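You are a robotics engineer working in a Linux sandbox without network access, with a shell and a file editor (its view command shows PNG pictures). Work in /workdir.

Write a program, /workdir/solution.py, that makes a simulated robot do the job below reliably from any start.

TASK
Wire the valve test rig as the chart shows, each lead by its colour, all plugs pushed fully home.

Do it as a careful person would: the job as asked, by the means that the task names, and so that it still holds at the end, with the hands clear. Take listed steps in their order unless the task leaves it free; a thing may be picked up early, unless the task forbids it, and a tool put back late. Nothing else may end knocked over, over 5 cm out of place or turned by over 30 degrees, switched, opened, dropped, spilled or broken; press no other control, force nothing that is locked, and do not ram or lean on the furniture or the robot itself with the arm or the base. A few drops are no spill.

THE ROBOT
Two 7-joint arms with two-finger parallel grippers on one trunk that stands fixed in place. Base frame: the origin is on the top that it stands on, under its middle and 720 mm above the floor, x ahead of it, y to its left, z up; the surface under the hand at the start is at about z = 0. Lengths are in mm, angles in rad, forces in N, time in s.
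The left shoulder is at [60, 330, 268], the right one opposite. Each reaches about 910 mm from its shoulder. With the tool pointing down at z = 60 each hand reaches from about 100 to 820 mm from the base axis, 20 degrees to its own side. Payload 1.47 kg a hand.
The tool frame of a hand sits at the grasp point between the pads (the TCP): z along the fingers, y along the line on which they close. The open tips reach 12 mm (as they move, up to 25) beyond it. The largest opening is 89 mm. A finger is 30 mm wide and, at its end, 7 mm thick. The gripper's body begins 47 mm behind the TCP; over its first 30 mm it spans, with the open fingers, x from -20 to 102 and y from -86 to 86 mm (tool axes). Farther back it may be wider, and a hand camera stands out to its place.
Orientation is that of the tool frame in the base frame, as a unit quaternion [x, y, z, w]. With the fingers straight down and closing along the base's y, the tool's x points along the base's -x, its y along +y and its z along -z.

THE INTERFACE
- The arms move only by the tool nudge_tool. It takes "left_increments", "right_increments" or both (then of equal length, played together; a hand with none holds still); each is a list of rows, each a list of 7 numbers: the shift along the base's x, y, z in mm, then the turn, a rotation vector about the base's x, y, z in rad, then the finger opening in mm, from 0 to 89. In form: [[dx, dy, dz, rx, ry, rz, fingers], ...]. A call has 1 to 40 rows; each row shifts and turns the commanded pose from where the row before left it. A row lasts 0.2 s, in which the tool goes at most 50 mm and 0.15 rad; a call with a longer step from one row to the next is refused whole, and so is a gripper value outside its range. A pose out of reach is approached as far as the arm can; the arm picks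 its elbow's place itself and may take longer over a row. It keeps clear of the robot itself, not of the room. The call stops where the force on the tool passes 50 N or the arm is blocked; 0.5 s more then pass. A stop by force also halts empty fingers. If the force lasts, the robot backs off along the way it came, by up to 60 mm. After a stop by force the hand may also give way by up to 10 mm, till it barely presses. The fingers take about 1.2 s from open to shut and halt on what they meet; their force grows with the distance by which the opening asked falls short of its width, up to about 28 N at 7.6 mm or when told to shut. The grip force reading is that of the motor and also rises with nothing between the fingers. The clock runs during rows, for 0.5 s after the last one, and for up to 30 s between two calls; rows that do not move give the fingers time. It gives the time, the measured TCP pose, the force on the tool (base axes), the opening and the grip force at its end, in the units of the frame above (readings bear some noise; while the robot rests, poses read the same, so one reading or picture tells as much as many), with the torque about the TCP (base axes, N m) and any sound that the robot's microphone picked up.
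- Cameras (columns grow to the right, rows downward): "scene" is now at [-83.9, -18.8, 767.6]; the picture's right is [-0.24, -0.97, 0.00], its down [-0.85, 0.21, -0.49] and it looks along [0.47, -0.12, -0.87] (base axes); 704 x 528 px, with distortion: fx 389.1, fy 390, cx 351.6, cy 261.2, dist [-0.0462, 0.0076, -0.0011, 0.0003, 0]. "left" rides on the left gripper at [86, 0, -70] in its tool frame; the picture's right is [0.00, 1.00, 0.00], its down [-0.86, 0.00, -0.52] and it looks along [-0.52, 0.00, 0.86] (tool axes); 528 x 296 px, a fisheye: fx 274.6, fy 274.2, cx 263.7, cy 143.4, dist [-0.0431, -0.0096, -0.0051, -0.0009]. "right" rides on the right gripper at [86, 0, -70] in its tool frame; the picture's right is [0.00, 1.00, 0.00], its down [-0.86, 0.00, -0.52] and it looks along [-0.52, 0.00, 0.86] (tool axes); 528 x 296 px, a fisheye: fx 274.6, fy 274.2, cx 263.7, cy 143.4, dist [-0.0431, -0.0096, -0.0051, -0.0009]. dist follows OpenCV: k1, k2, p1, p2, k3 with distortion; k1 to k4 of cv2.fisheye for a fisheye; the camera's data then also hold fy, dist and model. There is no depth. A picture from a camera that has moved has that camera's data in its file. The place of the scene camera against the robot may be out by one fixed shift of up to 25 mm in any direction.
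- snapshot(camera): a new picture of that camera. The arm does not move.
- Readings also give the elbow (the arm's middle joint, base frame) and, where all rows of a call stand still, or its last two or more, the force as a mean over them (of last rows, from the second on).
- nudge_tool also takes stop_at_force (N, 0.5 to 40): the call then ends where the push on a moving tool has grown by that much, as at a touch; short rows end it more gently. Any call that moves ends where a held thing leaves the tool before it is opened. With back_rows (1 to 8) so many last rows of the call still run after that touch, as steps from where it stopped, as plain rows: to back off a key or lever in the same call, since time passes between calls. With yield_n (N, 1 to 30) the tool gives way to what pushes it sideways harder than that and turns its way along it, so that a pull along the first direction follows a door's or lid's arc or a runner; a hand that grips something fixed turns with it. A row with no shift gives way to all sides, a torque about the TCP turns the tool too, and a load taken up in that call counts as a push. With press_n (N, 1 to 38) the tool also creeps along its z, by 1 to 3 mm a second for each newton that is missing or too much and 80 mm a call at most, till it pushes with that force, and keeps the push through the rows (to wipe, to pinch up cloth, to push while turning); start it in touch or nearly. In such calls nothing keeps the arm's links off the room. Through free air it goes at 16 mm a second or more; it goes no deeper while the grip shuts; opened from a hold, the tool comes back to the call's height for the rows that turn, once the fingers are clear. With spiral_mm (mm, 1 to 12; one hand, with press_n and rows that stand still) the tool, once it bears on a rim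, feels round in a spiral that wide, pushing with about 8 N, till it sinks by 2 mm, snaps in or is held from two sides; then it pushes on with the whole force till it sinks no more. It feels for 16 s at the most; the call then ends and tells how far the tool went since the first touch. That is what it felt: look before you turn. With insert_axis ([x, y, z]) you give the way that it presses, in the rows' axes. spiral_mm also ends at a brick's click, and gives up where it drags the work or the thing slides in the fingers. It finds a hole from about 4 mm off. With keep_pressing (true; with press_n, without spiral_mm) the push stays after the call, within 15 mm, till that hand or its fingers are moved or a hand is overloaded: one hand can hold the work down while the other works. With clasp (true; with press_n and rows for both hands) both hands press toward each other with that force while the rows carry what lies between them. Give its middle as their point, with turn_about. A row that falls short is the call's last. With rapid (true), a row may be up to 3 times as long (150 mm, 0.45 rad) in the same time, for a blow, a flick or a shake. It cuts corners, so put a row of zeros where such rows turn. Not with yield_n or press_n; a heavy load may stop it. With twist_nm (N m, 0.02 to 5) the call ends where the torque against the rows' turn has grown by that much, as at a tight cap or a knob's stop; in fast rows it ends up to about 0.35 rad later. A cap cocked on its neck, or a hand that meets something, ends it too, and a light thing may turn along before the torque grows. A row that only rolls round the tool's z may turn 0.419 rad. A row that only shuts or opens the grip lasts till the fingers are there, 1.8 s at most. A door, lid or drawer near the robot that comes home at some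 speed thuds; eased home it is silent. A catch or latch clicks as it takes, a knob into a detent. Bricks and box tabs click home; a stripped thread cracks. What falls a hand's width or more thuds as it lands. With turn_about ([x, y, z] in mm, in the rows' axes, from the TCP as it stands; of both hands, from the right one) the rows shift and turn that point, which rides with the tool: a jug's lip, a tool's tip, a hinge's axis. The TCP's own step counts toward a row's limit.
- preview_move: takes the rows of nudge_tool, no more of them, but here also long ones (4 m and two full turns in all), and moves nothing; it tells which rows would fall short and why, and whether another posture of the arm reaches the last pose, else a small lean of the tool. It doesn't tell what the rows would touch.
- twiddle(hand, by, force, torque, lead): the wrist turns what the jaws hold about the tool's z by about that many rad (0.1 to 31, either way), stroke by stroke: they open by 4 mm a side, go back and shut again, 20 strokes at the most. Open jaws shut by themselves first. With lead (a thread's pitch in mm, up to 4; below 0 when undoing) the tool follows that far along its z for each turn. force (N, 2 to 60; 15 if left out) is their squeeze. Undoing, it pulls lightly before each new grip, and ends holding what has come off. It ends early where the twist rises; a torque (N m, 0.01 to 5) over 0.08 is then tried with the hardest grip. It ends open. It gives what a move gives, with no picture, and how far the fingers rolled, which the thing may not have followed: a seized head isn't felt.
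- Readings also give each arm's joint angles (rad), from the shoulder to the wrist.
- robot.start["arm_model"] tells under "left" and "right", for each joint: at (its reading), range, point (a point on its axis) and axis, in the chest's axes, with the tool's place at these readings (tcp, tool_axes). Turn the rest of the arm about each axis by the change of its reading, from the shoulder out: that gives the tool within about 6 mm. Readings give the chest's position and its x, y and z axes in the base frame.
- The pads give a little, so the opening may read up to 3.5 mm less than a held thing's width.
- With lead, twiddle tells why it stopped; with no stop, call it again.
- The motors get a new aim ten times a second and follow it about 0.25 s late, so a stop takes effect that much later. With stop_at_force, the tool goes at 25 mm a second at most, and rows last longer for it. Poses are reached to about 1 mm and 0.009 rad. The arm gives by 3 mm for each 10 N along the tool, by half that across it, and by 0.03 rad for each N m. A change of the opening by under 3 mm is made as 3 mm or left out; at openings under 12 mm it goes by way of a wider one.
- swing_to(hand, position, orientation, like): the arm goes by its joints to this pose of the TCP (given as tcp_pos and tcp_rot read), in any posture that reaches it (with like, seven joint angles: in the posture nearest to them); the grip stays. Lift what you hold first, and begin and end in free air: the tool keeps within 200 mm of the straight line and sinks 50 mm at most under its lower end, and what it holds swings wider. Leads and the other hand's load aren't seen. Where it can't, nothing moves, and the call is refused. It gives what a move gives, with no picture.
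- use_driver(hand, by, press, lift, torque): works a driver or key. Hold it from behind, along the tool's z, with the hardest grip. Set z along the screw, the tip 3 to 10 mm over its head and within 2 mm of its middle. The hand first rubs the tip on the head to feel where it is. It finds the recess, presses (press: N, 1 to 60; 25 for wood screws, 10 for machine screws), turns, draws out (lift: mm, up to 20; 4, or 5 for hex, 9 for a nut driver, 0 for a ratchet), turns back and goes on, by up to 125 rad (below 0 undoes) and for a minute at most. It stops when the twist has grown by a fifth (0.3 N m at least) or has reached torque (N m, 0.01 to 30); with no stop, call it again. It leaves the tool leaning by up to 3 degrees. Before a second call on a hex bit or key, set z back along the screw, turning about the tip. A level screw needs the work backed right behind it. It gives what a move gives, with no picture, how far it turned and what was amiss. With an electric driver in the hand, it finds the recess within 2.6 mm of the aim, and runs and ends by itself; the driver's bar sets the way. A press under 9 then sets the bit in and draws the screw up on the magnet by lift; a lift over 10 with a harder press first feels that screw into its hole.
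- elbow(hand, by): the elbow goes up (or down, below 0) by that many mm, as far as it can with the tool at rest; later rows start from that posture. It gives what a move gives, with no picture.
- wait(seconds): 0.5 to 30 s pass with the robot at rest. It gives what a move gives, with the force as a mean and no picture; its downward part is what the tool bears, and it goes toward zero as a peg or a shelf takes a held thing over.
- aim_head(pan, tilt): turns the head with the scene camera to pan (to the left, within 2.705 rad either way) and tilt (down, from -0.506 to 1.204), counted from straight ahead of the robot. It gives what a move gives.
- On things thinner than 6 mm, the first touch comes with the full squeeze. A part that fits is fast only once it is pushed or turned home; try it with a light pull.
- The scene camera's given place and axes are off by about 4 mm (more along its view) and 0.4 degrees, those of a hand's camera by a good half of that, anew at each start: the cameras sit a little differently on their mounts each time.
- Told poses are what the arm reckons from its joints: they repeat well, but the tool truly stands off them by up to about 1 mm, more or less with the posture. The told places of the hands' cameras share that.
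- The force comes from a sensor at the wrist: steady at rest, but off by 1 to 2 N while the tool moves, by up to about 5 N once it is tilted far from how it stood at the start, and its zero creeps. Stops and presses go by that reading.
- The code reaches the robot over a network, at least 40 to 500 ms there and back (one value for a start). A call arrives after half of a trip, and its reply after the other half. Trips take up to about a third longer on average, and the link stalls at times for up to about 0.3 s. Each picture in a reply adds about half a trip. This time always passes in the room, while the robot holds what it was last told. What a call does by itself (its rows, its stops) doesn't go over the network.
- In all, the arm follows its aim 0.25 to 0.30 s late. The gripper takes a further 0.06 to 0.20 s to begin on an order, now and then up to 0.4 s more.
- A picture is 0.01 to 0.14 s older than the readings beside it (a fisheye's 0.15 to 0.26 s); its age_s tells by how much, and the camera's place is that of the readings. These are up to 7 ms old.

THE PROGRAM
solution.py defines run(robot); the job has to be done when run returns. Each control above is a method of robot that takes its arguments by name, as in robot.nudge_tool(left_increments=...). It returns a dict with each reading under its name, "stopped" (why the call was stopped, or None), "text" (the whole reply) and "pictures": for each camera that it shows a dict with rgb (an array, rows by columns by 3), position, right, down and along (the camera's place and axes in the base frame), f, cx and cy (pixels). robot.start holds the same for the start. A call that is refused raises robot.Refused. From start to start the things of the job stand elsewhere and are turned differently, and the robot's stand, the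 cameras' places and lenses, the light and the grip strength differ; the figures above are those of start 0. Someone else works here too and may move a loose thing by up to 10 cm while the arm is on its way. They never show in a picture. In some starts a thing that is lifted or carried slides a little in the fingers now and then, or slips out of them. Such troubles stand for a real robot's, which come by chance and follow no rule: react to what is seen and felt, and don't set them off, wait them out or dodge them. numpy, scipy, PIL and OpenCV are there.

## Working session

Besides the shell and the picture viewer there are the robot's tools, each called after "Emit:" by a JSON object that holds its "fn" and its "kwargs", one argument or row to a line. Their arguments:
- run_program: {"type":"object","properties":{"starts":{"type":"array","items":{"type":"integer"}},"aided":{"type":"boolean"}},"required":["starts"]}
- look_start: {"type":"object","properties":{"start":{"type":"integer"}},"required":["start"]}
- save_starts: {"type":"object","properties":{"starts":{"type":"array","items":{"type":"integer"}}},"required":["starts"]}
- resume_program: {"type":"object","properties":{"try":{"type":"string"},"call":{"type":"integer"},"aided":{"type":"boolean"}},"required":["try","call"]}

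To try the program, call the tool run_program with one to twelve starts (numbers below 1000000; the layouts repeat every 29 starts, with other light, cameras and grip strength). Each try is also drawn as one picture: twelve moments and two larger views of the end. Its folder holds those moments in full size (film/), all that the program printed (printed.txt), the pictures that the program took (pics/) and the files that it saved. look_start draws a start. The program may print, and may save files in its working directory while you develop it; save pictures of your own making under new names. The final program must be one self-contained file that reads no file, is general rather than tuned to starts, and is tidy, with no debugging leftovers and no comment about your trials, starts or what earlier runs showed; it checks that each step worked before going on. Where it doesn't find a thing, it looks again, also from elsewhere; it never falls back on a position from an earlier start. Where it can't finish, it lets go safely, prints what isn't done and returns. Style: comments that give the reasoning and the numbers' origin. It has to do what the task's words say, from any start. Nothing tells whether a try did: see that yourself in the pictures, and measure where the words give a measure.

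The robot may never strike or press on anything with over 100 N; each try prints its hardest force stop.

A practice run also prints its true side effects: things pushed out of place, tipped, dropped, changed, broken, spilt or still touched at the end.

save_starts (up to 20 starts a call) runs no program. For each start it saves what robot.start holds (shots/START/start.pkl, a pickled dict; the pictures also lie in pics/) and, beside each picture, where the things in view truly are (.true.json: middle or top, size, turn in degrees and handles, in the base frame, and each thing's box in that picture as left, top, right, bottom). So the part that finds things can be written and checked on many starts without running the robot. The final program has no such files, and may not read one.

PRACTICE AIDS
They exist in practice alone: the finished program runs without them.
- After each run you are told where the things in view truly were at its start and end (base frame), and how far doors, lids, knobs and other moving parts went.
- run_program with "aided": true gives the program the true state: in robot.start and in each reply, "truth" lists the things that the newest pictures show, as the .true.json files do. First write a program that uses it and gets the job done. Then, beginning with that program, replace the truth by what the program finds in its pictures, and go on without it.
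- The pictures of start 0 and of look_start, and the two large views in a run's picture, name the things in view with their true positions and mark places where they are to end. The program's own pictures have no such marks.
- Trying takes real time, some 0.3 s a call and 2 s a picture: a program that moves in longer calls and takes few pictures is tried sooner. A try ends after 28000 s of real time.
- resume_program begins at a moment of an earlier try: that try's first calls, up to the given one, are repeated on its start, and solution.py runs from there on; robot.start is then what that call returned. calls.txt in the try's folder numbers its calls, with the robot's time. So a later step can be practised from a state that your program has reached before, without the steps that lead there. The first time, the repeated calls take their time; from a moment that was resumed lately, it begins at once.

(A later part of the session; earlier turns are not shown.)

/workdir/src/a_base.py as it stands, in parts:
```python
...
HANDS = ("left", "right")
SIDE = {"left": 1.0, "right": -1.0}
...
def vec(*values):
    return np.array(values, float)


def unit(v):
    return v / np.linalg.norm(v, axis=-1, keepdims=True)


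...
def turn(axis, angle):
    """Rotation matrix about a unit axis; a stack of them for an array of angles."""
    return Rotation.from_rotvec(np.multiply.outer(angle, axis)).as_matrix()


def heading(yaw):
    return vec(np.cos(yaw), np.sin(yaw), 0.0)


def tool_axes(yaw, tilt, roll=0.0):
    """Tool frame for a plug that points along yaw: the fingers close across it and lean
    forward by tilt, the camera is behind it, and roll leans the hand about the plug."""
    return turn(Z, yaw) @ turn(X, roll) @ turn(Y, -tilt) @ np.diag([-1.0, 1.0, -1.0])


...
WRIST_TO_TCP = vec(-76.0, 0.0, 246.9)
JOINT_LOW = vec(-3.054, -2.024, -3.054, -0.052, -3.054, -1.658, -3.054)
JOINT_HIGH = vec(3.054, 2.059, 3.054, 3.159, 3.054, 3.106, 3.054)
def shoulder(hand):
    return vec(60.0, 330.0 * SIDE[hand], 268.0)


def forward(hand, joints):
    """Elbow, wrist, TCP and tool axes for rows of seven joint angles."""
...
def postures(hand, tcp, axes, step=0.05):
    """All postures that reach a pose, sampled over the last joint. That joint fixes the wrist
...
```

View /workdir/v/a.png

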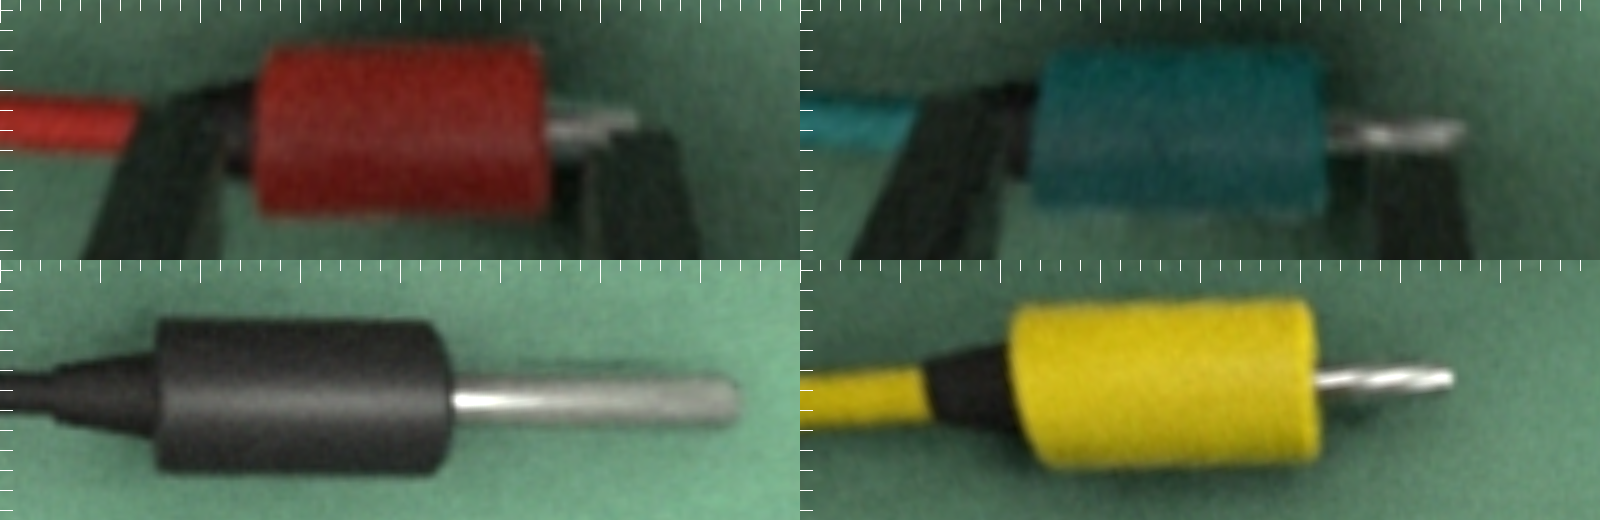

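```bash
cd /workdir; cat > src/c_rig.py <<'EOF'


# ---------------------------------------------------------------------- the rig and leads

# Sockets as (place along the rig from the controller's middle, to the left; lead colour).
SOCKETS = {
    "LIGHT POWER": (315.0, "teal"), "VALVE A DRIVE": (227.5, "black"),
    "VALVE A HEAT": (182.5, "red"), "HEAT A": (112.5, "red"), "LIGHT": (67.5, "teal"),
    "DRIVE A": (22.5, "black"), "HEAT B": (-22.5, "red"), "DRIVE B": (-67.5, "black"),
    "TRIGGER": (-112.5, "yellow"), "VALVE B HEAT": (-182.5, "red"),
    "VALVE B DRIVE": (-227.5, "black"), "CAMERA TRIGGER": (-315.0, "yellow"),
}
# The chart: controller socket, and the unit's port that its lead goes to.
CHART = (("DRIVE A", "VALVE A DRIVE"), ("DRIVE B", "VALVE B DRIVE"), ("HEAT A", "VALVE A HEAT"),
         ("HEAT B", "VALVE B HEAT"), ("LIGHT", "LIGHT POWER"), ("TRIGGER", "CAMERA TRIGGER"))
SOCKET_HEIGHT = 38.0
DISC_RADIUS = 11.0
# A plug is a black cone, a round body and a pin; its place is the middle of the body.
CONE, BODY = 10.0, 28.0
RADIUS = {"red": 7.0, "teal": 7.0, "yellow": 7.0, "black": 8.0}
PIN = {"red": 10.0, "teal": 14.0, "yellow": 14.0, "black": 30.0}


class Rig:
    """The rig's frame: origin on the table under the middle of the controller's face,
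    x into the sockets."""

    def __init__(self, x, y, yaw=0.0):
        self.origin, self.yaw, self.axes = vec(x, y, 0.0), yaw, turn(Z, yaw)

    def to_base(self, points):
        return self.origin + np.asarray(points, float) @ self.axes.T

    def from_base(self, points):
        return (points - self.origin) @ self.axes

    def socket(self, name):
        return self.to_base([0.0, SOCKETS[name][0], SOCKET_HEIGHT])


# Fixed things as boxes (low corner, high corner) in the rig's frame.
FIXTURES = np.array([
    [[0, 280, 0], [60, 348, 86]],            # light
    [[0, 158, 0], [60, 252, 120]],           # valve A
    [[22, 165, 0], [50, 200, 190]],          # its syringe
    [[0, -137, 0], [100, 137, 102]],         # controller
    [[0, -252, 0], [60, -158, 120]],         # valve B
    [[22, -245, 0], [50, -210, 190]],        # its syringe
    [[0, -348, 0], [60, -280, 125]],         # camera
    [[110, -215, 0], [300, 215, 500]],       # chart
    [[290, -900, 0], [900, 900, 2000]],      # wall behind
    [[-900, -900, 0], [900, -595, 2000]],    # wall on the right
    [[-300, 640, 0], [300, 1200, 60]],       # work on the next bench
    [[-60, 740, 0], [300, 1200, 400]],       # its chart
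], float)
MAST = np.array([[[-120, -50, 0], [45, 50, 900]]], float)


def box_distance(points, boxes):
    gap = np.maximum(boxes[:, 0] - points[..., None, :], points[..., None, :] - boxes[:, 1])
    return np.linalg.norm(np.maximum(gap, 0), axis=-1).min(-1)


def segment_distance(points, a, b):
    along = np.clip(((points - a) * (b - a)).sum(-1) / ((b - a) ** 2).sum(-1), 0, 1)
    return np.linalg.norm(points - a - along[..., None] * (b - a), axis=-1)


# The hand with its fingers nearly shut, as balls (x, y, z, radius) in the tool frame.
HAND_BALLS = np.array(
    [[x, y, z, 8] for x in (-7, 7) for y, z in ((-14, 17), (14, 17), (-17, -5), (17, -5))]
    + [[0, y, -28, 16] for y in (-22, 22)]
    + [[0, y, z, 19] for y in (-35, 0, 35) for z in (-60, -80)]
    + [[0, y, -115, 36] for y in (-14, 14)]
    + [[-44, y, -104, 15] for y in (-12, 12)]             # connector box
    + [[88, 0, -72, 24], [0, 0, -165, 48]], float)        # camera, flange


def hand_gap(rig, tcp, axes):
    """Least distance from the hand to the fixtures, the mast and the arms' columns."""
    balls = tcp[..., None, :] + HAND_BALLS[:, :3] @ np.swapaxes(axes, -1, -2)
    gap = np.minimum(box_distance(rig.from_base(balls), FIXTURES), box_distance(balls, MAST) - 10)
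    for hand in HANDS:
        top = shoulder(hand)
        gap = np.minimum(gap, segment_distance(balls, top * (1, 1, 0), top) - 80)
        gap = np.minimum(gap, np.linalg.norm(balls - top, axis=-1) - 125)
    return (gap - HAND_BALLS[:, 3]).min(-1)


def arm_gap(rig, hand, joints):
    """Least distance from the arm's links to the room, the mast and the other arm's column."""
    elbow, wrist, tcp, axes = forward(hand, joints)
    head = tcp - WRIST_TO_TCP[2] * axes[:, :, 2]
    balls = np.stack([elbow, (shoulder(hand) + elbow) / 2, (2 * elbow + wrist) / 3,
                      (elbow + 2 * wrist) / 3, wrist, head], 1)
    top = shoulder(hand) * (1, -1, 1)
    gap = np.minimum(box_distance(rig.from_base(balls), FIXTURES), box_distance(balls, MAST))
    gap = np.minimum(gap, segment_distance(balls, top * (1, 1, 0), top) - 110)
    gap[:, 4:] = np.minimum(gap[:, 4:], segment_distance(
        balls[:, 4:], shoulder(hand) * (1, 1, 0), shoulder(hand)) - 90)
    return (np.minimum(gap, balls[..., 2] - 80) - (100, 85, 70, 60, 60, 50)).min(1)


def posture_cost(rig, hand, joints):
    """Low for an upright elbow with room around it and no joint near its end."""
    gap = arm_gap(rig, hand, joints)
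    margin = np.minimum(joints - JOINT_LOW, JOINT_HIGH - joints)
    margin[:, 3] *= 3           # the elbow works close to its end all over this table
    cost = (6 * np.maximum(0.5 - margin, 0) ** 2 / 0.25).sum(1) / 3
    cost += ((566 - forward(hand, joints)[0][:, 2]) / 120) ** 2
    cost += 3 * np.maximum(1 - gap / 50, 0) ** 2 + 0.1 * (joints[:, [0, 2, 4]] ** 2).sum(1)
    return np.where(gap > 0, cost, np.inf)


def plan_postures(rig, hand, poses, start=None):
    """The cheapest chain of postures through closely spaced poses, without a jump of any joint:
    (cost, postures), or None. With start, the chain goes on from those joint angles."""
    layers, links = [], []
    total, last = (None, None) if start is None else (np.zeros(1), np.atleast_2d(start))
    for tcp, axes in poses:
        options = postures(hand, tcp, axes)
        cost = posture_cost(rig, hand, options) if len(options) else np.zeros(0)
        options, cost = options[np.isfinite(cost)], cost[np.isfinite(cost)]
        if not len(options):
            return None
        if last is None:
            total = cost
            links.append(None)
        else:
            step = abs(options[:, None] - last[None])
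            way = total + np.where(step.max(2) < 0.9, 2 * (step ** 2).sum(2), np.inf)
            links.append(way.argmin(1))
            total = way.min(1) + cost
        layers.append(options)
        last = options
    if not np.isfinite(total.min()):
        return None
    index, chain = total.argmin(), []
    for options, link in zip(layers[::-1], links[::-1]):
        chain.append(options[index])
        index = index if link is None else link[index]
    return total.min() / len(poses), chain[::-1]
EOF
cat > src/x_exp1.py <<'EOF'

import time
np.set_printoptions(precision=2,suppress=True,linewidth=200)
LOG=open('log.txt','w')
def log(*a): print(*a,file=LOG,flush=True)
TILT=np.radians(12)
def run(robot):
    st={'r':robot.start}; d=np.radians; rig=Rig(424.5,-138.3)
    def cur(h): r=st['r']; return np.array(r[h+'_tcp_pos']),Rotation.from_quat(r[h+'_tcp_rot']).as_matrix()
    def rep(tag,h,r):
        st['r']=r
        log(tag,h,r['time'],np.array(r[h+'_tcp_pos']),'F',r[h+'_force'],'op',r[h+'_opening'],r[h+'_grasp_force'],np.array(r[h+'_joint angles']),(r['stopped'] or '')[:200],{k:v for k,v in r.items() if not k.startswith(('left','right','chest','head')) and k not in('text','truth','pictures','stopped','time')})
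        return r
    def swing(h,p,R,q=None):
        if q is None: q=plan_postures(rig,h,[(p,R)])[1][0]
        return rep('swing',h,robot.swing_to(hand=h,position=[float(v) for v in p],orientation=Rotation.from_matrix(R).as_quat().tolist(),like=q.tolist()))
    def move(h,p,R,op,step=30,n0=1,hold=0,tag='move',**kw):
        p0,R0=cur(h); dd=p-p0; w=Rotation.from_matrix(R@R0.T).as_rotvec()
        n=int(max(n0,np.ceil(np.linalg.norm(dd)/step),np.ceil(np.linalg.norm(w)/0.13)))
        rows=[list(dd/n)+list(w/n)+[op]]*n+[[0]*6+[op]]*hold
        return rep(tag,h,robot.nudge_tool(**{h+'_increments':rows},**kw))
    def still(h,op,n=1,tag='still',**kw): return rep(tag,h,robot.nudge_tool(**{h+'_increments':[[0]*6+[op]]*n},**kw))
    def park(h): swing(h,vec(290,270*SIDE[h],450),tool_axes(d(20)*SIDE[h],d(-20)))
    def truth(col,near):
        T=[t for c in ('scene','left','right') for t in robot.snapshot(camera=c)['truth']]
        log('truth',sorted({(t['name'],tuple(t['centre'])) for t in T if 'plug' in t['name']}))
        c=min((np.array(t['centre']) for t in T if t['name']==col+' plug' and t['centre'][2]<20),key=lambda c:np.linalg.norm(c[:2]-near))
        e=min((np.array(k) for t in T if t['name']==col+' lead' for k in t['corners']),key=lambda k:np.linalg.norm(k-c))
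        a=unit((c-e)*(1,1,0)); return c+a*(24-(38+PIN[col])/2),np.arctan2(a[1],a[0])
    for h in HANDS: park(h)
    st['r']=robot.aim_head(pan=0.0,tilt=1.15)
    for h,col,near,sock,off in JOBS:
        c,yaw=truth(col,near); log('=====',h,col,sock,c,np.degrees(yaw),off)
        if h=='left': yaw=yaw%(2*np.pi)
        else: yaw=-(-yaw%(2*np.pi))
        a=heading(yaw); R=tool_axes(yaw,TILT); corner=vec(15,0,24.9)
        g=c*(1,1,0)-19.3*a-R@corner
        S=rig.socket(sock)+vec(0,*off); R1=tool_axes(0,TILT)
        held=R.T@(c*(1,1,0)+Z*RADIUS[col]-(g+.5*Z))
        seat=S-X*14-R1@held
        pre=seat-X*(PIN[col]+25)+35*Z
        A=g+45*Z; A2=A.copy(); A2[0]=min(A[0],424-110); B=pre.copy(); B[0]=min(B[0],424-110)
        n=4
        poses=[(A,R)]+[(A2+(B-A2)*k/n,tool_axes(yaw*(1-k/n),TILT)) for k in range(n+1)]+[(pre,R1),(seat,R1)]
        cost,Q=plan_postures(rig,h,[(g,R)]+poses); log('cost',cost,'gap',hand_gap(rig,g,R),hand_gap(rig,seat,R1))
        still(h,28)
        swing(h,A+60*Z,R,Q[1]); robot.snapshot(camera=h)
        move(h,g+6*Z,R,28); robot.snapshot(camera=h)
        move(h,g-4*Z,R,28,step=2,stop_at_force=3,tag='touch')
        move(h,cur(h)[0]+.5*Z,R,28)
        still(h,0,tag='grip'); robot.snapshot(camera=h)
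        move(h,A,R,0); robot.snapshot(camera=h)
        for (p,Rk),q in list(zip(poses,Q[1:]))[1:-1]: swing(h,p,Rk,q)
        robot.snapshot(camera=h); robot.snapshot(camera='scene')
        move(h,seat-X*(PIN[col]+25),R1,0); robot.snapshot(camera=h)
        move(h,seat-X*(PIN[col]+6),R1,0,hold=2); robot.snapshot(camera=h)
        log('seat',seat,'tip at panel',seat[0]-PIN[col])
        r=move(h,seat-X*(PIN[col]-5),R1,0,step=1,stop_at_force=4,tag='feel')
        rep('wait',h,robot.wait(seconds=.5)); robot.snapshot(camera=h)
        still(h,0,n=3,tag='spiral',press_n=30,spiral_mm=4,insert_axis=[1,0,0])
        rep('wait',h,robot.wait(seconds=.5)); robot.snapshot(camera=h)
        still(h,0,n=10,tag='press',press_n=36,insert_axis=[1,0,0])
        rep('wait',h,robot.wait(seconds=.5)); robot.snapshot(camera=h)
        still(h,28,tag='open'); robot.snapshot(camera=h)
        move(h,cur(h)[0]+vec(-15,0,60),R1,28); robot.snapshot(camera=h)
        move(h,cur(h)[0]+vec(-50,0,70),R1,89); robot.snapshot(camera=h)
        park(h)
    truth('black',(0,0))
JOBS=[('right','red',(364,-50),'HEAT A',(0,0)),('left','red',(384,306),'VALVE A HEAT',(0,0)),
      ('right','teal',(268,-60),'LIGHT',(0,0)),('left','teal',(313,298),'LIGHT POWER',(2,0)),
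      ('right','black',(197,-89),'DRIVE A',(0,0)),('left','black',(203,288),'VALVE A DRIVE',(0,2))]
EOF
cat src/a_base.py src/b_cam.py src/c_rig.py src/x_exp1.py > solution.py
```

```text
(no output)
```

Emit:
{"fn": "run_program", "kwargs": {
  "starts": [0],
  "aided": true
}}

```text
start 0: the program ran to its end; ended at 283 s after 258 calls; force stops 3, the hardest at 103 N; side effects: none; picture: runs/007_start0/film.png
truly, at the start (base frame, mm): black lead middle [288.0, -375.0, 3.0]; black plug middle [298.0, -186.0, 8.0], turned 7.0 degrees; black plug middle [277.0, -563.0, 8.0], turned 39.0 degrees; black lead middle [202.0, 99.0, 3.0]; black plug middle [197.0, -89.0, 8.0], turned 163.0 degrees; black plug middle [203.0, 288.0, 8.0], turned 171.0 degrees; red lead middle [375.0, 128.0, 3.0]; red plug middle [364.0, -50.0, 7.0], turned 171.0 degrees; red plug middle [384.0, 306.0, 7.0], turned 162.0 degrees; red lead middle [164.0, -257.0, 3.0]; red plug middle [160.0, -78.0, 7.0], turned 56.0 degrees; red plug middle [166.0, -435.0, 7.0], turned 41.0 degrees; teal lead middle [291.0, 119.0, 3.0]; teal plug middle [268.0, -60.0, 7.0], turned 11.0 degrees; teal plug middle [313.0, 298.0, 7.0], turned 167.0 degrees; yellow lead middle [363.0, -415.0, 3.0]
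truly, at the end (base frame, mm): black lead middle [288.0, -375.0, 3.0]; black plug middle [298.0, -186.0, 8.0], turned 7.0 degrees; black plug middle [277.0, -563.0, 8.0], turned 39.0 degrees; black lead middle [323.0, -8.0, 28.0]; black plug middle [413.0, -115.0, 40.0], turned -94.0 degrees; black plug middle [419.0, 90.0, 40.0], turned -89.0 degrees; red lead middle [303.0, 6.0, 11.0]; red plug middle [377.0, -60.0, 7.0], turned -78.0 degrees; red plug middle [408.0, 45.0, 39.0], turned -7.0 degrees; red lead middle [164.0, -257.0, 3.0]; red plug middle [160.0, -78.0, 7.0], turned 56.0 degrees; red plug middle [166.0, -435.0, 7.0], turned 41.0 degrees; teal lead middle [322.0, 71.0, 22.0]; teal plug middle [370.0, -87.0, 8.0], turned -102.0 degrees; teal plug middle [411.0, 177.0, 40.0], turned 88.0 degrees; yellow lead middle [363.0, -415.0, 3.0]
```

```bash
cd /workdir; ls runs/007*; grep -v '^swing\|^truth\|^still\|^move' runs/007*/log.txt | cut -c1-330
```

```text
calls.txt
film
film.png
log.txt
pics
printed.txt
solution.py
===== right red HEAT A [364. -50.   7.] -92.6025622024998 (0, 0)
cost 0.4389205934979398 gap 5.524441631600553 5.423255141316588
touch right 13.7 [366.3 -38.4  62.1] F [0.5, 0.0, 0.3] op 28.1 0.2 [ 0.33  0.23  0.5   2.31 -0.39  0.78 -0.38] stopped in row 2 (right hand): the force on the tool changed by as much as was asked; the commanded pose now lies on the row's line, as far along as the tool got {'stops so far': '1, the hardest at 103 N', 'stopped in r
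grip right 16.0 [366.4 -38.2  62.6] F [0.2, 0.0, 0.3] op 0.0 20.0 [ 0.31  0.27  0.51  2.24 -0.35  0.87 -0.46]  {'stops so far': '1, the hardest at 103 N'}
seat [400.7  -25.8   58.97] tip at panel 390.69521290964485
feel right 31.1 [395.3 -25.1  58.7] F [-0.3, -0.4, 0.0] op 0.0 19.9 [ 0.06  0.24  0.69  2.4  -0.66  0.48 -1.84]  {'stops so far': '1, the hardest at 103 N'}
wait right 32.2 [395.2 -25.1  58.6] F [-0.1, -0.5, 0.0] op 0.0 21.0 [ 0.06  0.24  0.69  2.4  -0.66  0.48 -1.84]  {'stops so far': '1, the hardest at 103 N'}
spiral right 50.1 [403.4 -30.1  56.6] F [-9.3, 1.9, 3.4] op 0.0 20.2 [ 0.04  0.25  0.68  2.4  -0.66  0.47 -1.88]  {'the right tool went since the first touch': [0.0, -5.2, -1.8], 'stops so far': '1, the hardest at 103 N'}
wait right 51.2 [403.4 -30.1  56.6] F [-9.1, 1.9, 3.4] op 0.0 20.8 [ 0.04  0.25  0.68  2.4  -0.66  0.47 -1.88]  {'stops so far': '1, the hardest at 103 N'}
press right 54.1 [403.9 -30.1  56.8] F [-36.5, -4.9, 17.7] op 0.0 20.4 [ 0.02  0.26  0.7   2.38 -0.63  0.5  -1.92]  {'stops so far': '1, the hardest at 103 N'}
wait right 55.2 [403.9 -30.1  56.8] F [-36.3, -4.9, 17.5] op 0.0 20.6 [ 0.02  0.26  0.7   2.38 -0.63  0.5  -1.92]  {'stops so far': '1, the hardest at 103 N'}
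open right 57.4 [403.5 -30.   56.4] F [-1.0, 0.7, 0.4] op 27.7 0.1 [ 0.02  0.26  0.7   2.38 -0.62  0.5  -1.92]  {'stops so far': '1, the hardest at 103 N'}
===== left red VALVE A HEAT [384. 306.   7.] 87.39743779750019 (0, 0)
cost 0.43462773978652774 gap 21.533503586992083 5.423255141316531
touch left 71.2 [384.4 296.2  27.7] F [0.0, 0.1, 0.5] op 27.7 0.0 [-0.6   0.01  0.77  2.72 -0.47  0.48 -1.03] stopped in row 5 (left hand): the force on the tool changed by as much as was asked; the commanded pose now lies on the row's line, as far along as the tool got {'stops so far': '1, the hardest at 103 N', 'stopped in row
grip left 73.6 [384.4 296.   28. ] F [-0.5, -0.3, 0.9] op 13.9 27.8 [-0.6   0.01  0.77  2.73 -0.49  0.48 -1.  ]  {'stops so far': '1, the hardest at 103 N'}
seat [400.7   44.2   58.97] tip at panel 390.6952129096449
feel left 86.9 [389.4  43.9  58.7] F [-0.6, 0.2, 0.4] op 13.9 27.7 [ 0.18  0.15  0.54  2.48 -0.55  0.42 -1.95] stopped in row 8 (left hand): the force on the tool changed by as much as was asked; the commanded pose now lies on the row's line, as far along as the tool got {'stops so far': '1, the hardest at 103 N', 'stopped in ro
wait left 88.0 [389.4  44.8  59.4] F [-0.7, 1.6, -0.5] op 13.9 27.3 [ 0.18  0.15  0.54  2.48 -0.54  0.42 -1.95]  {'stops so far': '1, the hardest at 103 N'}
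spiral left 94.0 [400.9  44.9  60.2] F [-4.2, 2.8, 2.7] op 13.9 27.8 [ 0.14  0.19  0.56  2.42 -0.46  0.48 -2.07] stopped in row 3 (left hand): the force on the tool passed its limit at 54 N (the readings are from after the stop); the commanded pose is now the measured one {'the left tool went since the first touch': [9.4, 0.4, 1
wait left 95.2 [401.   44.9  60.3] F [-1.4, 0.9, 0.1] op 13.9 28.5 [ 0.14  0.19  0.56  2.42 -0.45  0.48 -2.08]  {'stops so far': '2, the hardest at 103 N'}
press left 97.7 [403.1  45.5  58.2] F [-2.3, -5.2, -9.8] op 13.9 28.0 [ 0.15  0.19  0.54  2.44 -0.5   0.44 -2.04] stopped in row 9 (left hand): the force on the tool passed its limit at 68 N (the readings are from after the stop); the commanded pose is now the measured one {'stops so far': '3, the hardest at 103 N', 'stopped in 
wait left 98.8 [402.9  45.4  58.3] F [3.6, -0.9, -2.6] op 13.9 27.6 [ 0.15  0.19  0.55  2.43 -0.5   0.45 -2.04]  {'stops so far': '3, the hardest at 103 N'}
open left 100.3 [401.9  45.   58.3] F [-0.2, 0.1, -0.3] op 27.7 0.0 [ 0.15  0.19  0.55  2.43 -0.48  0.46 -2.06]  {'stops so far': '3, the hardest at 103 N'}
===== right teal LIGHT [268.25 -58.02   7.  ] -97.1250163489018 (0, 0)
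cost 0.37146790443256295 gap 99.30171139656916 5.423255141316588
touch right 115.1 [270.3 -48.3  31.8] F [0.1, -0.8, 1.5] op 28.1 0.0 [ 0.14  0.2   0.81  2.5  -0.36  0.73 -0.19] stopped in row 3 (right hand): the force on the tool changed by as much as was asked; the commanded pose now lies on the row's line, as far along as the tool got {'stops so far': '3, the hardest at 103 N', 'stopped in
grip right 117.4 [270.  -47.7  32.9] F [1.8, 1.3, 2.3] op 13.2 28.5 [ 0.14  0.2   0.81  2.49 -0.37  0.74 -0.18]  {'stops so far': '3, the hardest at 103 N'}
seat [400.7  -70.8   58.97] tip at panel 386.69521290964485
feel right 131.8 [384.6 -71.1  58. ] F [-0.7, 0.2, 0.3] op 13.2 28.1 [ 0.41  0.08  0.28  2.57 -0.44  0.37 -2.07] stopped in row 8 (right hand): the force on the tool changed by as much as was asked; the commanded pose now lies on the row's line, as far along as the tool got {'stops so far': '3, the hardest at 103 N', 'stopped in
wait right 132.9 [384.8 -71.3  59. ] F [0.1, -0.1, 0.2] op 13.2 27.9 [ 0.41  0.08  0.28  2.57 -0.43  0.37 -2.07]  {'stops so far': '3, the hardest at 103 N'}
spiral right 135.7 [390.2 -74.   58. ] F [0.3, 0.0, 0.3] op 0.0 22.0 [ 0.4   0.09  0.27  2.56 -0.44  0.37 -2.08] stopped in row 3 (right hand): the held thing left the tool; the commanded pose is now the measured one {'the right tool went since the first touch': [5.3, -2.8, 0.4], 'stops so far': '3, the hardest at 103 N', 'stopp
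wait right 136.9 [390.1 -73.8  58. ] F [0.2, -0.2, 0.4] op 0.0 22.4 [ 0.4   0.09  0.27  2.56 -0.44  0.37 -2.08]  {'stops so far': '3, the hardest at 103 N'}
press right 139.7 [404.1 -73.1  57.8] F [-35.3, -5.6, 18.7] op 0.0 22.1 [ 0.37  0.13  0.28  2.5  -0.39  0.41 -2.16]  {'stops so far': '3, the hardest at 103 N'}
wait right 140.9 [404.1 -73.1  57.8] F [-35.2, -5.6, 18.6] op 0.0 22.5 [ 0.37  0.13  0.28  2.5  -0.39  0.41 -2.16]  {'stops so far': '3, the hardest at 103 N'}
open right 142.9 [403.8 -73.   57.6] F [-0.3, 0.5, 0.1] op 28.1 0.1 [ 0.37  0.13  0.28  2.5  -0.39  0.42 -2.16]  {'stops so far': '3, the hardest at 103 N'}
===== left teal LIGHT POWER [289.66 214.03   7.  ] 80.13419305691563 (2, 0)
cost 0.24578984661940384 gap 85.17779282474812 5.423255141316588
touch left 157.0 [288.1 203.6  27.6] F [-0.3, -0.2, 0.9] op 28.4 0.1 [ 0.22 -0.17  0.4   2.91 -0.25  0.49 -0.9 ] stopped in row 5 (left hand): the force on the tool changed by as much as was asked; the commanded pose now lies on the row's line, as far along as the tool got {'stops so far': '3, the hardest at 103 N', 'stopped in 
grip left 159.3 [288.1 203.5  27.9] F [0.3, -0.1, 0.8] op 13.9 27.7 [ 0.22 -0.17  0.4   2.91 -0.26  0.5  -0.9 ]  {'stops so far': '3, the hardest at 103 N'}
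seat [400.7  178.7   58.97] tip at panel 386.69521290964485
feel left 173.0 [383.6 179.   58.3] F [-0.8, 0.1, -0.1] op 13.9 27.7 [ 0.66 -0.1  -0.25  2.79 -0.41  0.28 -2.34] stopped in row 7 (left hand): the force on the tool changed by as much as was asked; the commanded pose now lies on the row's line, as far along as the tool got {'stops so far': '3, the hardest at 103 N', 'stopped in 
wait left 174.2 [383.9 178.8  59.4] F [-0.5, 0.1, -0.1] op 13.9 27.9 [ 0.66 -0.1  -0.25  2.79 -0.41  0.28 -2.34]  {'stops so far': '3, the hardest at 103 N'}
spiral left 181.3 [404.4 176.9  63.4] F [-0.5, 0.0, 0.2] op 13.9 28.2 [ 0.7  -0.01 -0.27  2.6  -0.04  0.52 -2.68] stopped in row 3 (left hand): it sank and bears again, or is held from two sides; the commanded pose is now the measured one {'the left tool went since the first touch': [20.1, -2.1, 5.5], 'heard': 'snap', 'stops so 
wait left 182.4 [404.4 176.9  63.4] F [-0.1, 0.2, -0.1] op 13.9 28.1 [ 0.7  -0.01 -0.27  2.6  -0.04  0.52 -2.68]  {'stops so far': '3, the hardest at 103 N'}
press left 185.3 [407.  176.8  62.4] F [-36.0, 0.5, 16.2] op 13.9 27.9 [ 0.69  0.02 -0.27  2.56 -0.01  0.57 -2.72]  {'stops so far': '3, the hardest at 103 N'}
wait left 186.4 [407.  176.8  62.4] F [-35.9, 0.5, 16.2] op 13.9 27.7 [ 0.69  0.02 -0.27  2.56 -0.01  0.57 -2.72]  {'stops so far': '3, the hardest at 103 N'}
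open left 188.3 [406.9 176.8  62.5] F [0.0, 0.4, 0.0] op 27.7 0.0 [ 0.69  0.02 -0.27  2.56 -0.01  0.57 -2.72]  {'stops so far': '3, the hardest at 103 N'}
===== right black DRIVE A [197.31 -79.     8.  ] -91.78991060824607 (0, 0)
cost 0.429046164525129 gap 89.16014523671639 5.423255141316531
touch right 203.3 [197.2 -69.6  27.7] F [0.4, -0.2, 1.3] op 27.7 0.0 [ 0.22 -0.01  0.91  2.71 -0.14  0.64 -0.29] stopped in row 5 (right hand): the force on the tool changed by as much as was asked; the commanded pose now lies on the row's line, as far along as the tool got {'stops so far': '3, the hardest at 103 N', 'stopped in
grip right 205.8 [197.4 -69.6  27.9] F [0.9, -0.5, 0.8] op 15.8 27.9 [ 0.22 -0.01  0.91  2.71 -0.12  0.63 -0.31]  {'stops so far': '3, the hardest at 103 N'}
seat [ 400.7  -115.8    57.97] tip at panel 370.6952129096449
feel right 220.6 [ 371.2 -115.9   58. ] F [0.2, -0.2, 0.3] op 15.8 28.0 [ 0.61 -0.03 -0.    2.71 -0.41  0.32 -2.15] stopped in row 10 (right hand): the force on the tool changed by as much as was asked; the commanded pose now lies on the row's line, as far along as the tool got {'stops so far': '3, the hardest at 103 N', 'stoppe
wait right 221.7 [ 371.2 -115.8   58. ] F [0.2, -0.4, 0.1] op 15.8 27.6 [ 0.61 -0.03 -0.    2.71 -0.41  0.32 -2.15]  {'stops so far': '3, the hardest at 103 N'}
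spiral right 225.3 [ 391.1 -115.8   59.8] F [-0.1, 0.5, -0.6] op 15.8 27.7 [ 0.59  0.01 -0.01  2.63 -0.28  0.36 -2.31] stopped in row 3 (right hand): it sank and bears again, or is held from two sides; the commanded pose is now the measured one {'the right tool went since the first touch': [19.7, -0.1, 1.9], 'stops so far': '3, 
wait right 226.4 [ 391.1 -115.8   59.9] F [0.8, 0.4, -0.8] op 15.8 28.2 [ 0.59  0.01 -0.01  2.63 -0.28  0.36 -2.31]  {'stops so far': '3, the hardest at 103 N'}
press right 229.3 [ 399.2 -115.6   57.9] F [-32.7, 0.0, 10.6] op 15.8 28.3 [ 0.58  0.05  0.    2.58 -0.22  0.41 -2.38]  {'stops so far': '3, the hardest at 103 N'}
wait right 230.4 [ 399.2 -115.5   57.9] F [-32.5, 0.0, 10.3] op 15.8 28.4 [ 0.58  0.05  0.    2.58 -0.22  0.41 -2.38]  {'stops so far': '3, the hardest at 103 N'}
open right 232.7 [ 399.3 -115.5   58. ] F [0.2, -0.4, 0.3] op 27.7 0.1 [ 0.58  0.05  0.    2.58 -0.22  0.41 -2.38]  {'stops so far': '3, the hardest at 103 N'}
===== left black VALVE A DRIVE [205.16 150.51   8.  ] 108.43494882292201 (0, 2)
cost 0.3027490841248139 gap 110.8425424493779 5.423255141316588
touch left 247.5 [208.2 141.1  27.7] F [0.2, 0.3, 0.9] op 27.7 0.1 [ 0.51 -0.18  0.47  2.89  0.04  0.62 -0.32] stopped in row 6 (left hand): the force on the tool changed by as much as was asked; the commanded pose now lies on the row's line, as far along as the tool got {'stops so far': '3, the hardest at 103 N', 'stopped in ro
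grip left 249.9 [209.1 141.2  27.9] F [0.2, 0.2, 0.5] op 15.5 28.1 [ 0.5  -0.18  0.47  2.88  0.04  0.62 -0.32]  {'stops so far': '3, the hardest at 103 N'}
seat [400.7   89.2   59.97] tip at panel 370.69521290964485
feel left 264.5 [374.4  89.3  59.7] F [-0.7, 2.5, 0.1] op 15.8 28.0 [ 0.46  0.02  0.21  2.64 -0.41  0.34 -2.1 ]  {'stops so far': '3, the hardest at 103 N'}
wait left 265.6 [374.4  89.3  59.7] F [-0.5, 2.9, -0.1] op 15.8 27.8 [ 0.46  0.02  0.21  2.64 -0.41  0.34 -2.1 ]  {'stops so far': '3, the hardest at 103 N'}
spiral left 269.9 [400.2  90.1  60.4] F [-1.8, 1.4, -0.8] op 15.8 28.4 [ 0.41  0.08  0.21  2.54 -0.28  0.41 -2.29] stopped in row 3 (left hand): it sank and bears again, or is held from two sides; the commanded pose is now the measured one {'the left tool went since the first touch': [19.6, 1.0, 0.9], 'heard': 'snap', 'stops so 
wait left 271.1 [400.2  90.1  60.4] F [-1.1, 1.3, -0.7] op 15.8 27.7 [ 0.41  0.08  0.21  2.54 -0.27  0.41 -2.29]  {'stops so far': '3, the hardest at 103 N'}
press left 273.9 [404.7  89.8  58.9] F [-35.5, 3.1, 13.4] op 15.8 27.4 [ 0.4   0.11  0.22  2.5  -0.24  0.46 -2.34]  {'stops so far': '3, the hardest at 103 N'}
wait left 275.1 [404.7  89.8  58.9] F [-35.4, 3.2, 13.5] op 15.8 28.0 [ 0.4   0.11  0.22  2.5  -0.24  0.46 -2.34]  {'stops so far': '3, the hardest at 103 N'}
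open left 276.7 [404.5  89.7  59. ] F [-1.1, -0.1, 0.4] op 27.7 0.1 [ 0.4   0.11  0.23  2.5  -0.23  0.46 -2.35]  {'stops so far': '3, the hardest at 103 N'}
```

```bash
cd /workdir && ls && ls src && ls runs && ls runs/007_start0 && ls runs/007_start0/pics | head -150 | tr '\n' ' '
```

```text
cam.py
kin.py
mont.py
pics
runs
shots
solution.py
src
start0
t2.py
t3.py
t_ba.py
t_cal.py
v
a_base.py
b_cam.py
c_rig.py
x_collect.py
x_exp1.py
002_start1
004_start0
005_start0
006_start0
006_start2
007_start0
calls.txt
film
film.png
log.txt
pics
printed.txt
solution.py
000_left.json 000_left.png 000_right.json 000_right.png 000_scene.json 000_scene.png 004_scene.json 004_scene.png 005_left.json 005_left.png 006_right.json 006_right.png 010_right.json 010_right.png 012_right.json 012_right.png 017_right.json 017_right.png 019_right.json 019_right.png 027_right.json 027_right.png 028_scene.json 028_scene.png 030_right.json 030_right.png 032_right.json 032_right.png 036_right.json 036_right.png 040_right.json 040_right.png 044_right.json 044_right.png 046_right.json 046_right.png 048_right.json 048_right.png 051_right.json 051_right.png 053_scene.json 053_scene.png 054_left.json 054_left.png 055_right.json 055_right.png 058_left.json 058_left.png 061_left.json 061_left.png 065_left.json 065_left.png 068_left.json 068_left.png 076_left.json 076_left.png 077_scene.json 077_scene.png 079_left.json 079_left.png 081_left.json 081_left.png 085_left.json 085_left.png 089_left.json 089_left.png 092_left.json 092_left.png 095_left.json 095_left.png 097_left.json 097_left.png 099_left.json 099_left.png 102_scene.json 102_scene.png 103_left.json 103_left.png 104_right.json 104_right.png 107_right.json 107_right.png 110_right.json 110_right.png 114_right.json 114_right.png 117_right.json 117_right.png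 125_right.json 125_right.png 126_scene.json 126_scene.png 128_right.json 128_right.png 130_right.json 130_right.png 133_right.json 133_right.png 137_right.json 137_right.png 140_right.json 140_right.png 143_right.json 143_right.png 145_right.json 145_right.png 147_right.json 147_right.png 149_scene.json 149_scene.png 150_left.json 150_left.png 151_right.json 151_right.png 154_left.json 154_left.png 156_left.json 156_left.png 161_left.json 161_left.png 163_left.json 163_left.png 171_left.json 171_left.png 172_scene.json 172_scene.png 174_left.json 174_left.png 176_left.json 176_left.png 179_left.json 179_left.png 183_left.json 183_left.png 186_left.json 186_left.png 188_left.json 188_left.png 190_left.json 190_left.png 193_left.json 193_left.png 195_scene.json 195_scene.png 196_left.json 196_left.png 197_right.json 197_right.png 200_right.json 200_right.png 
```

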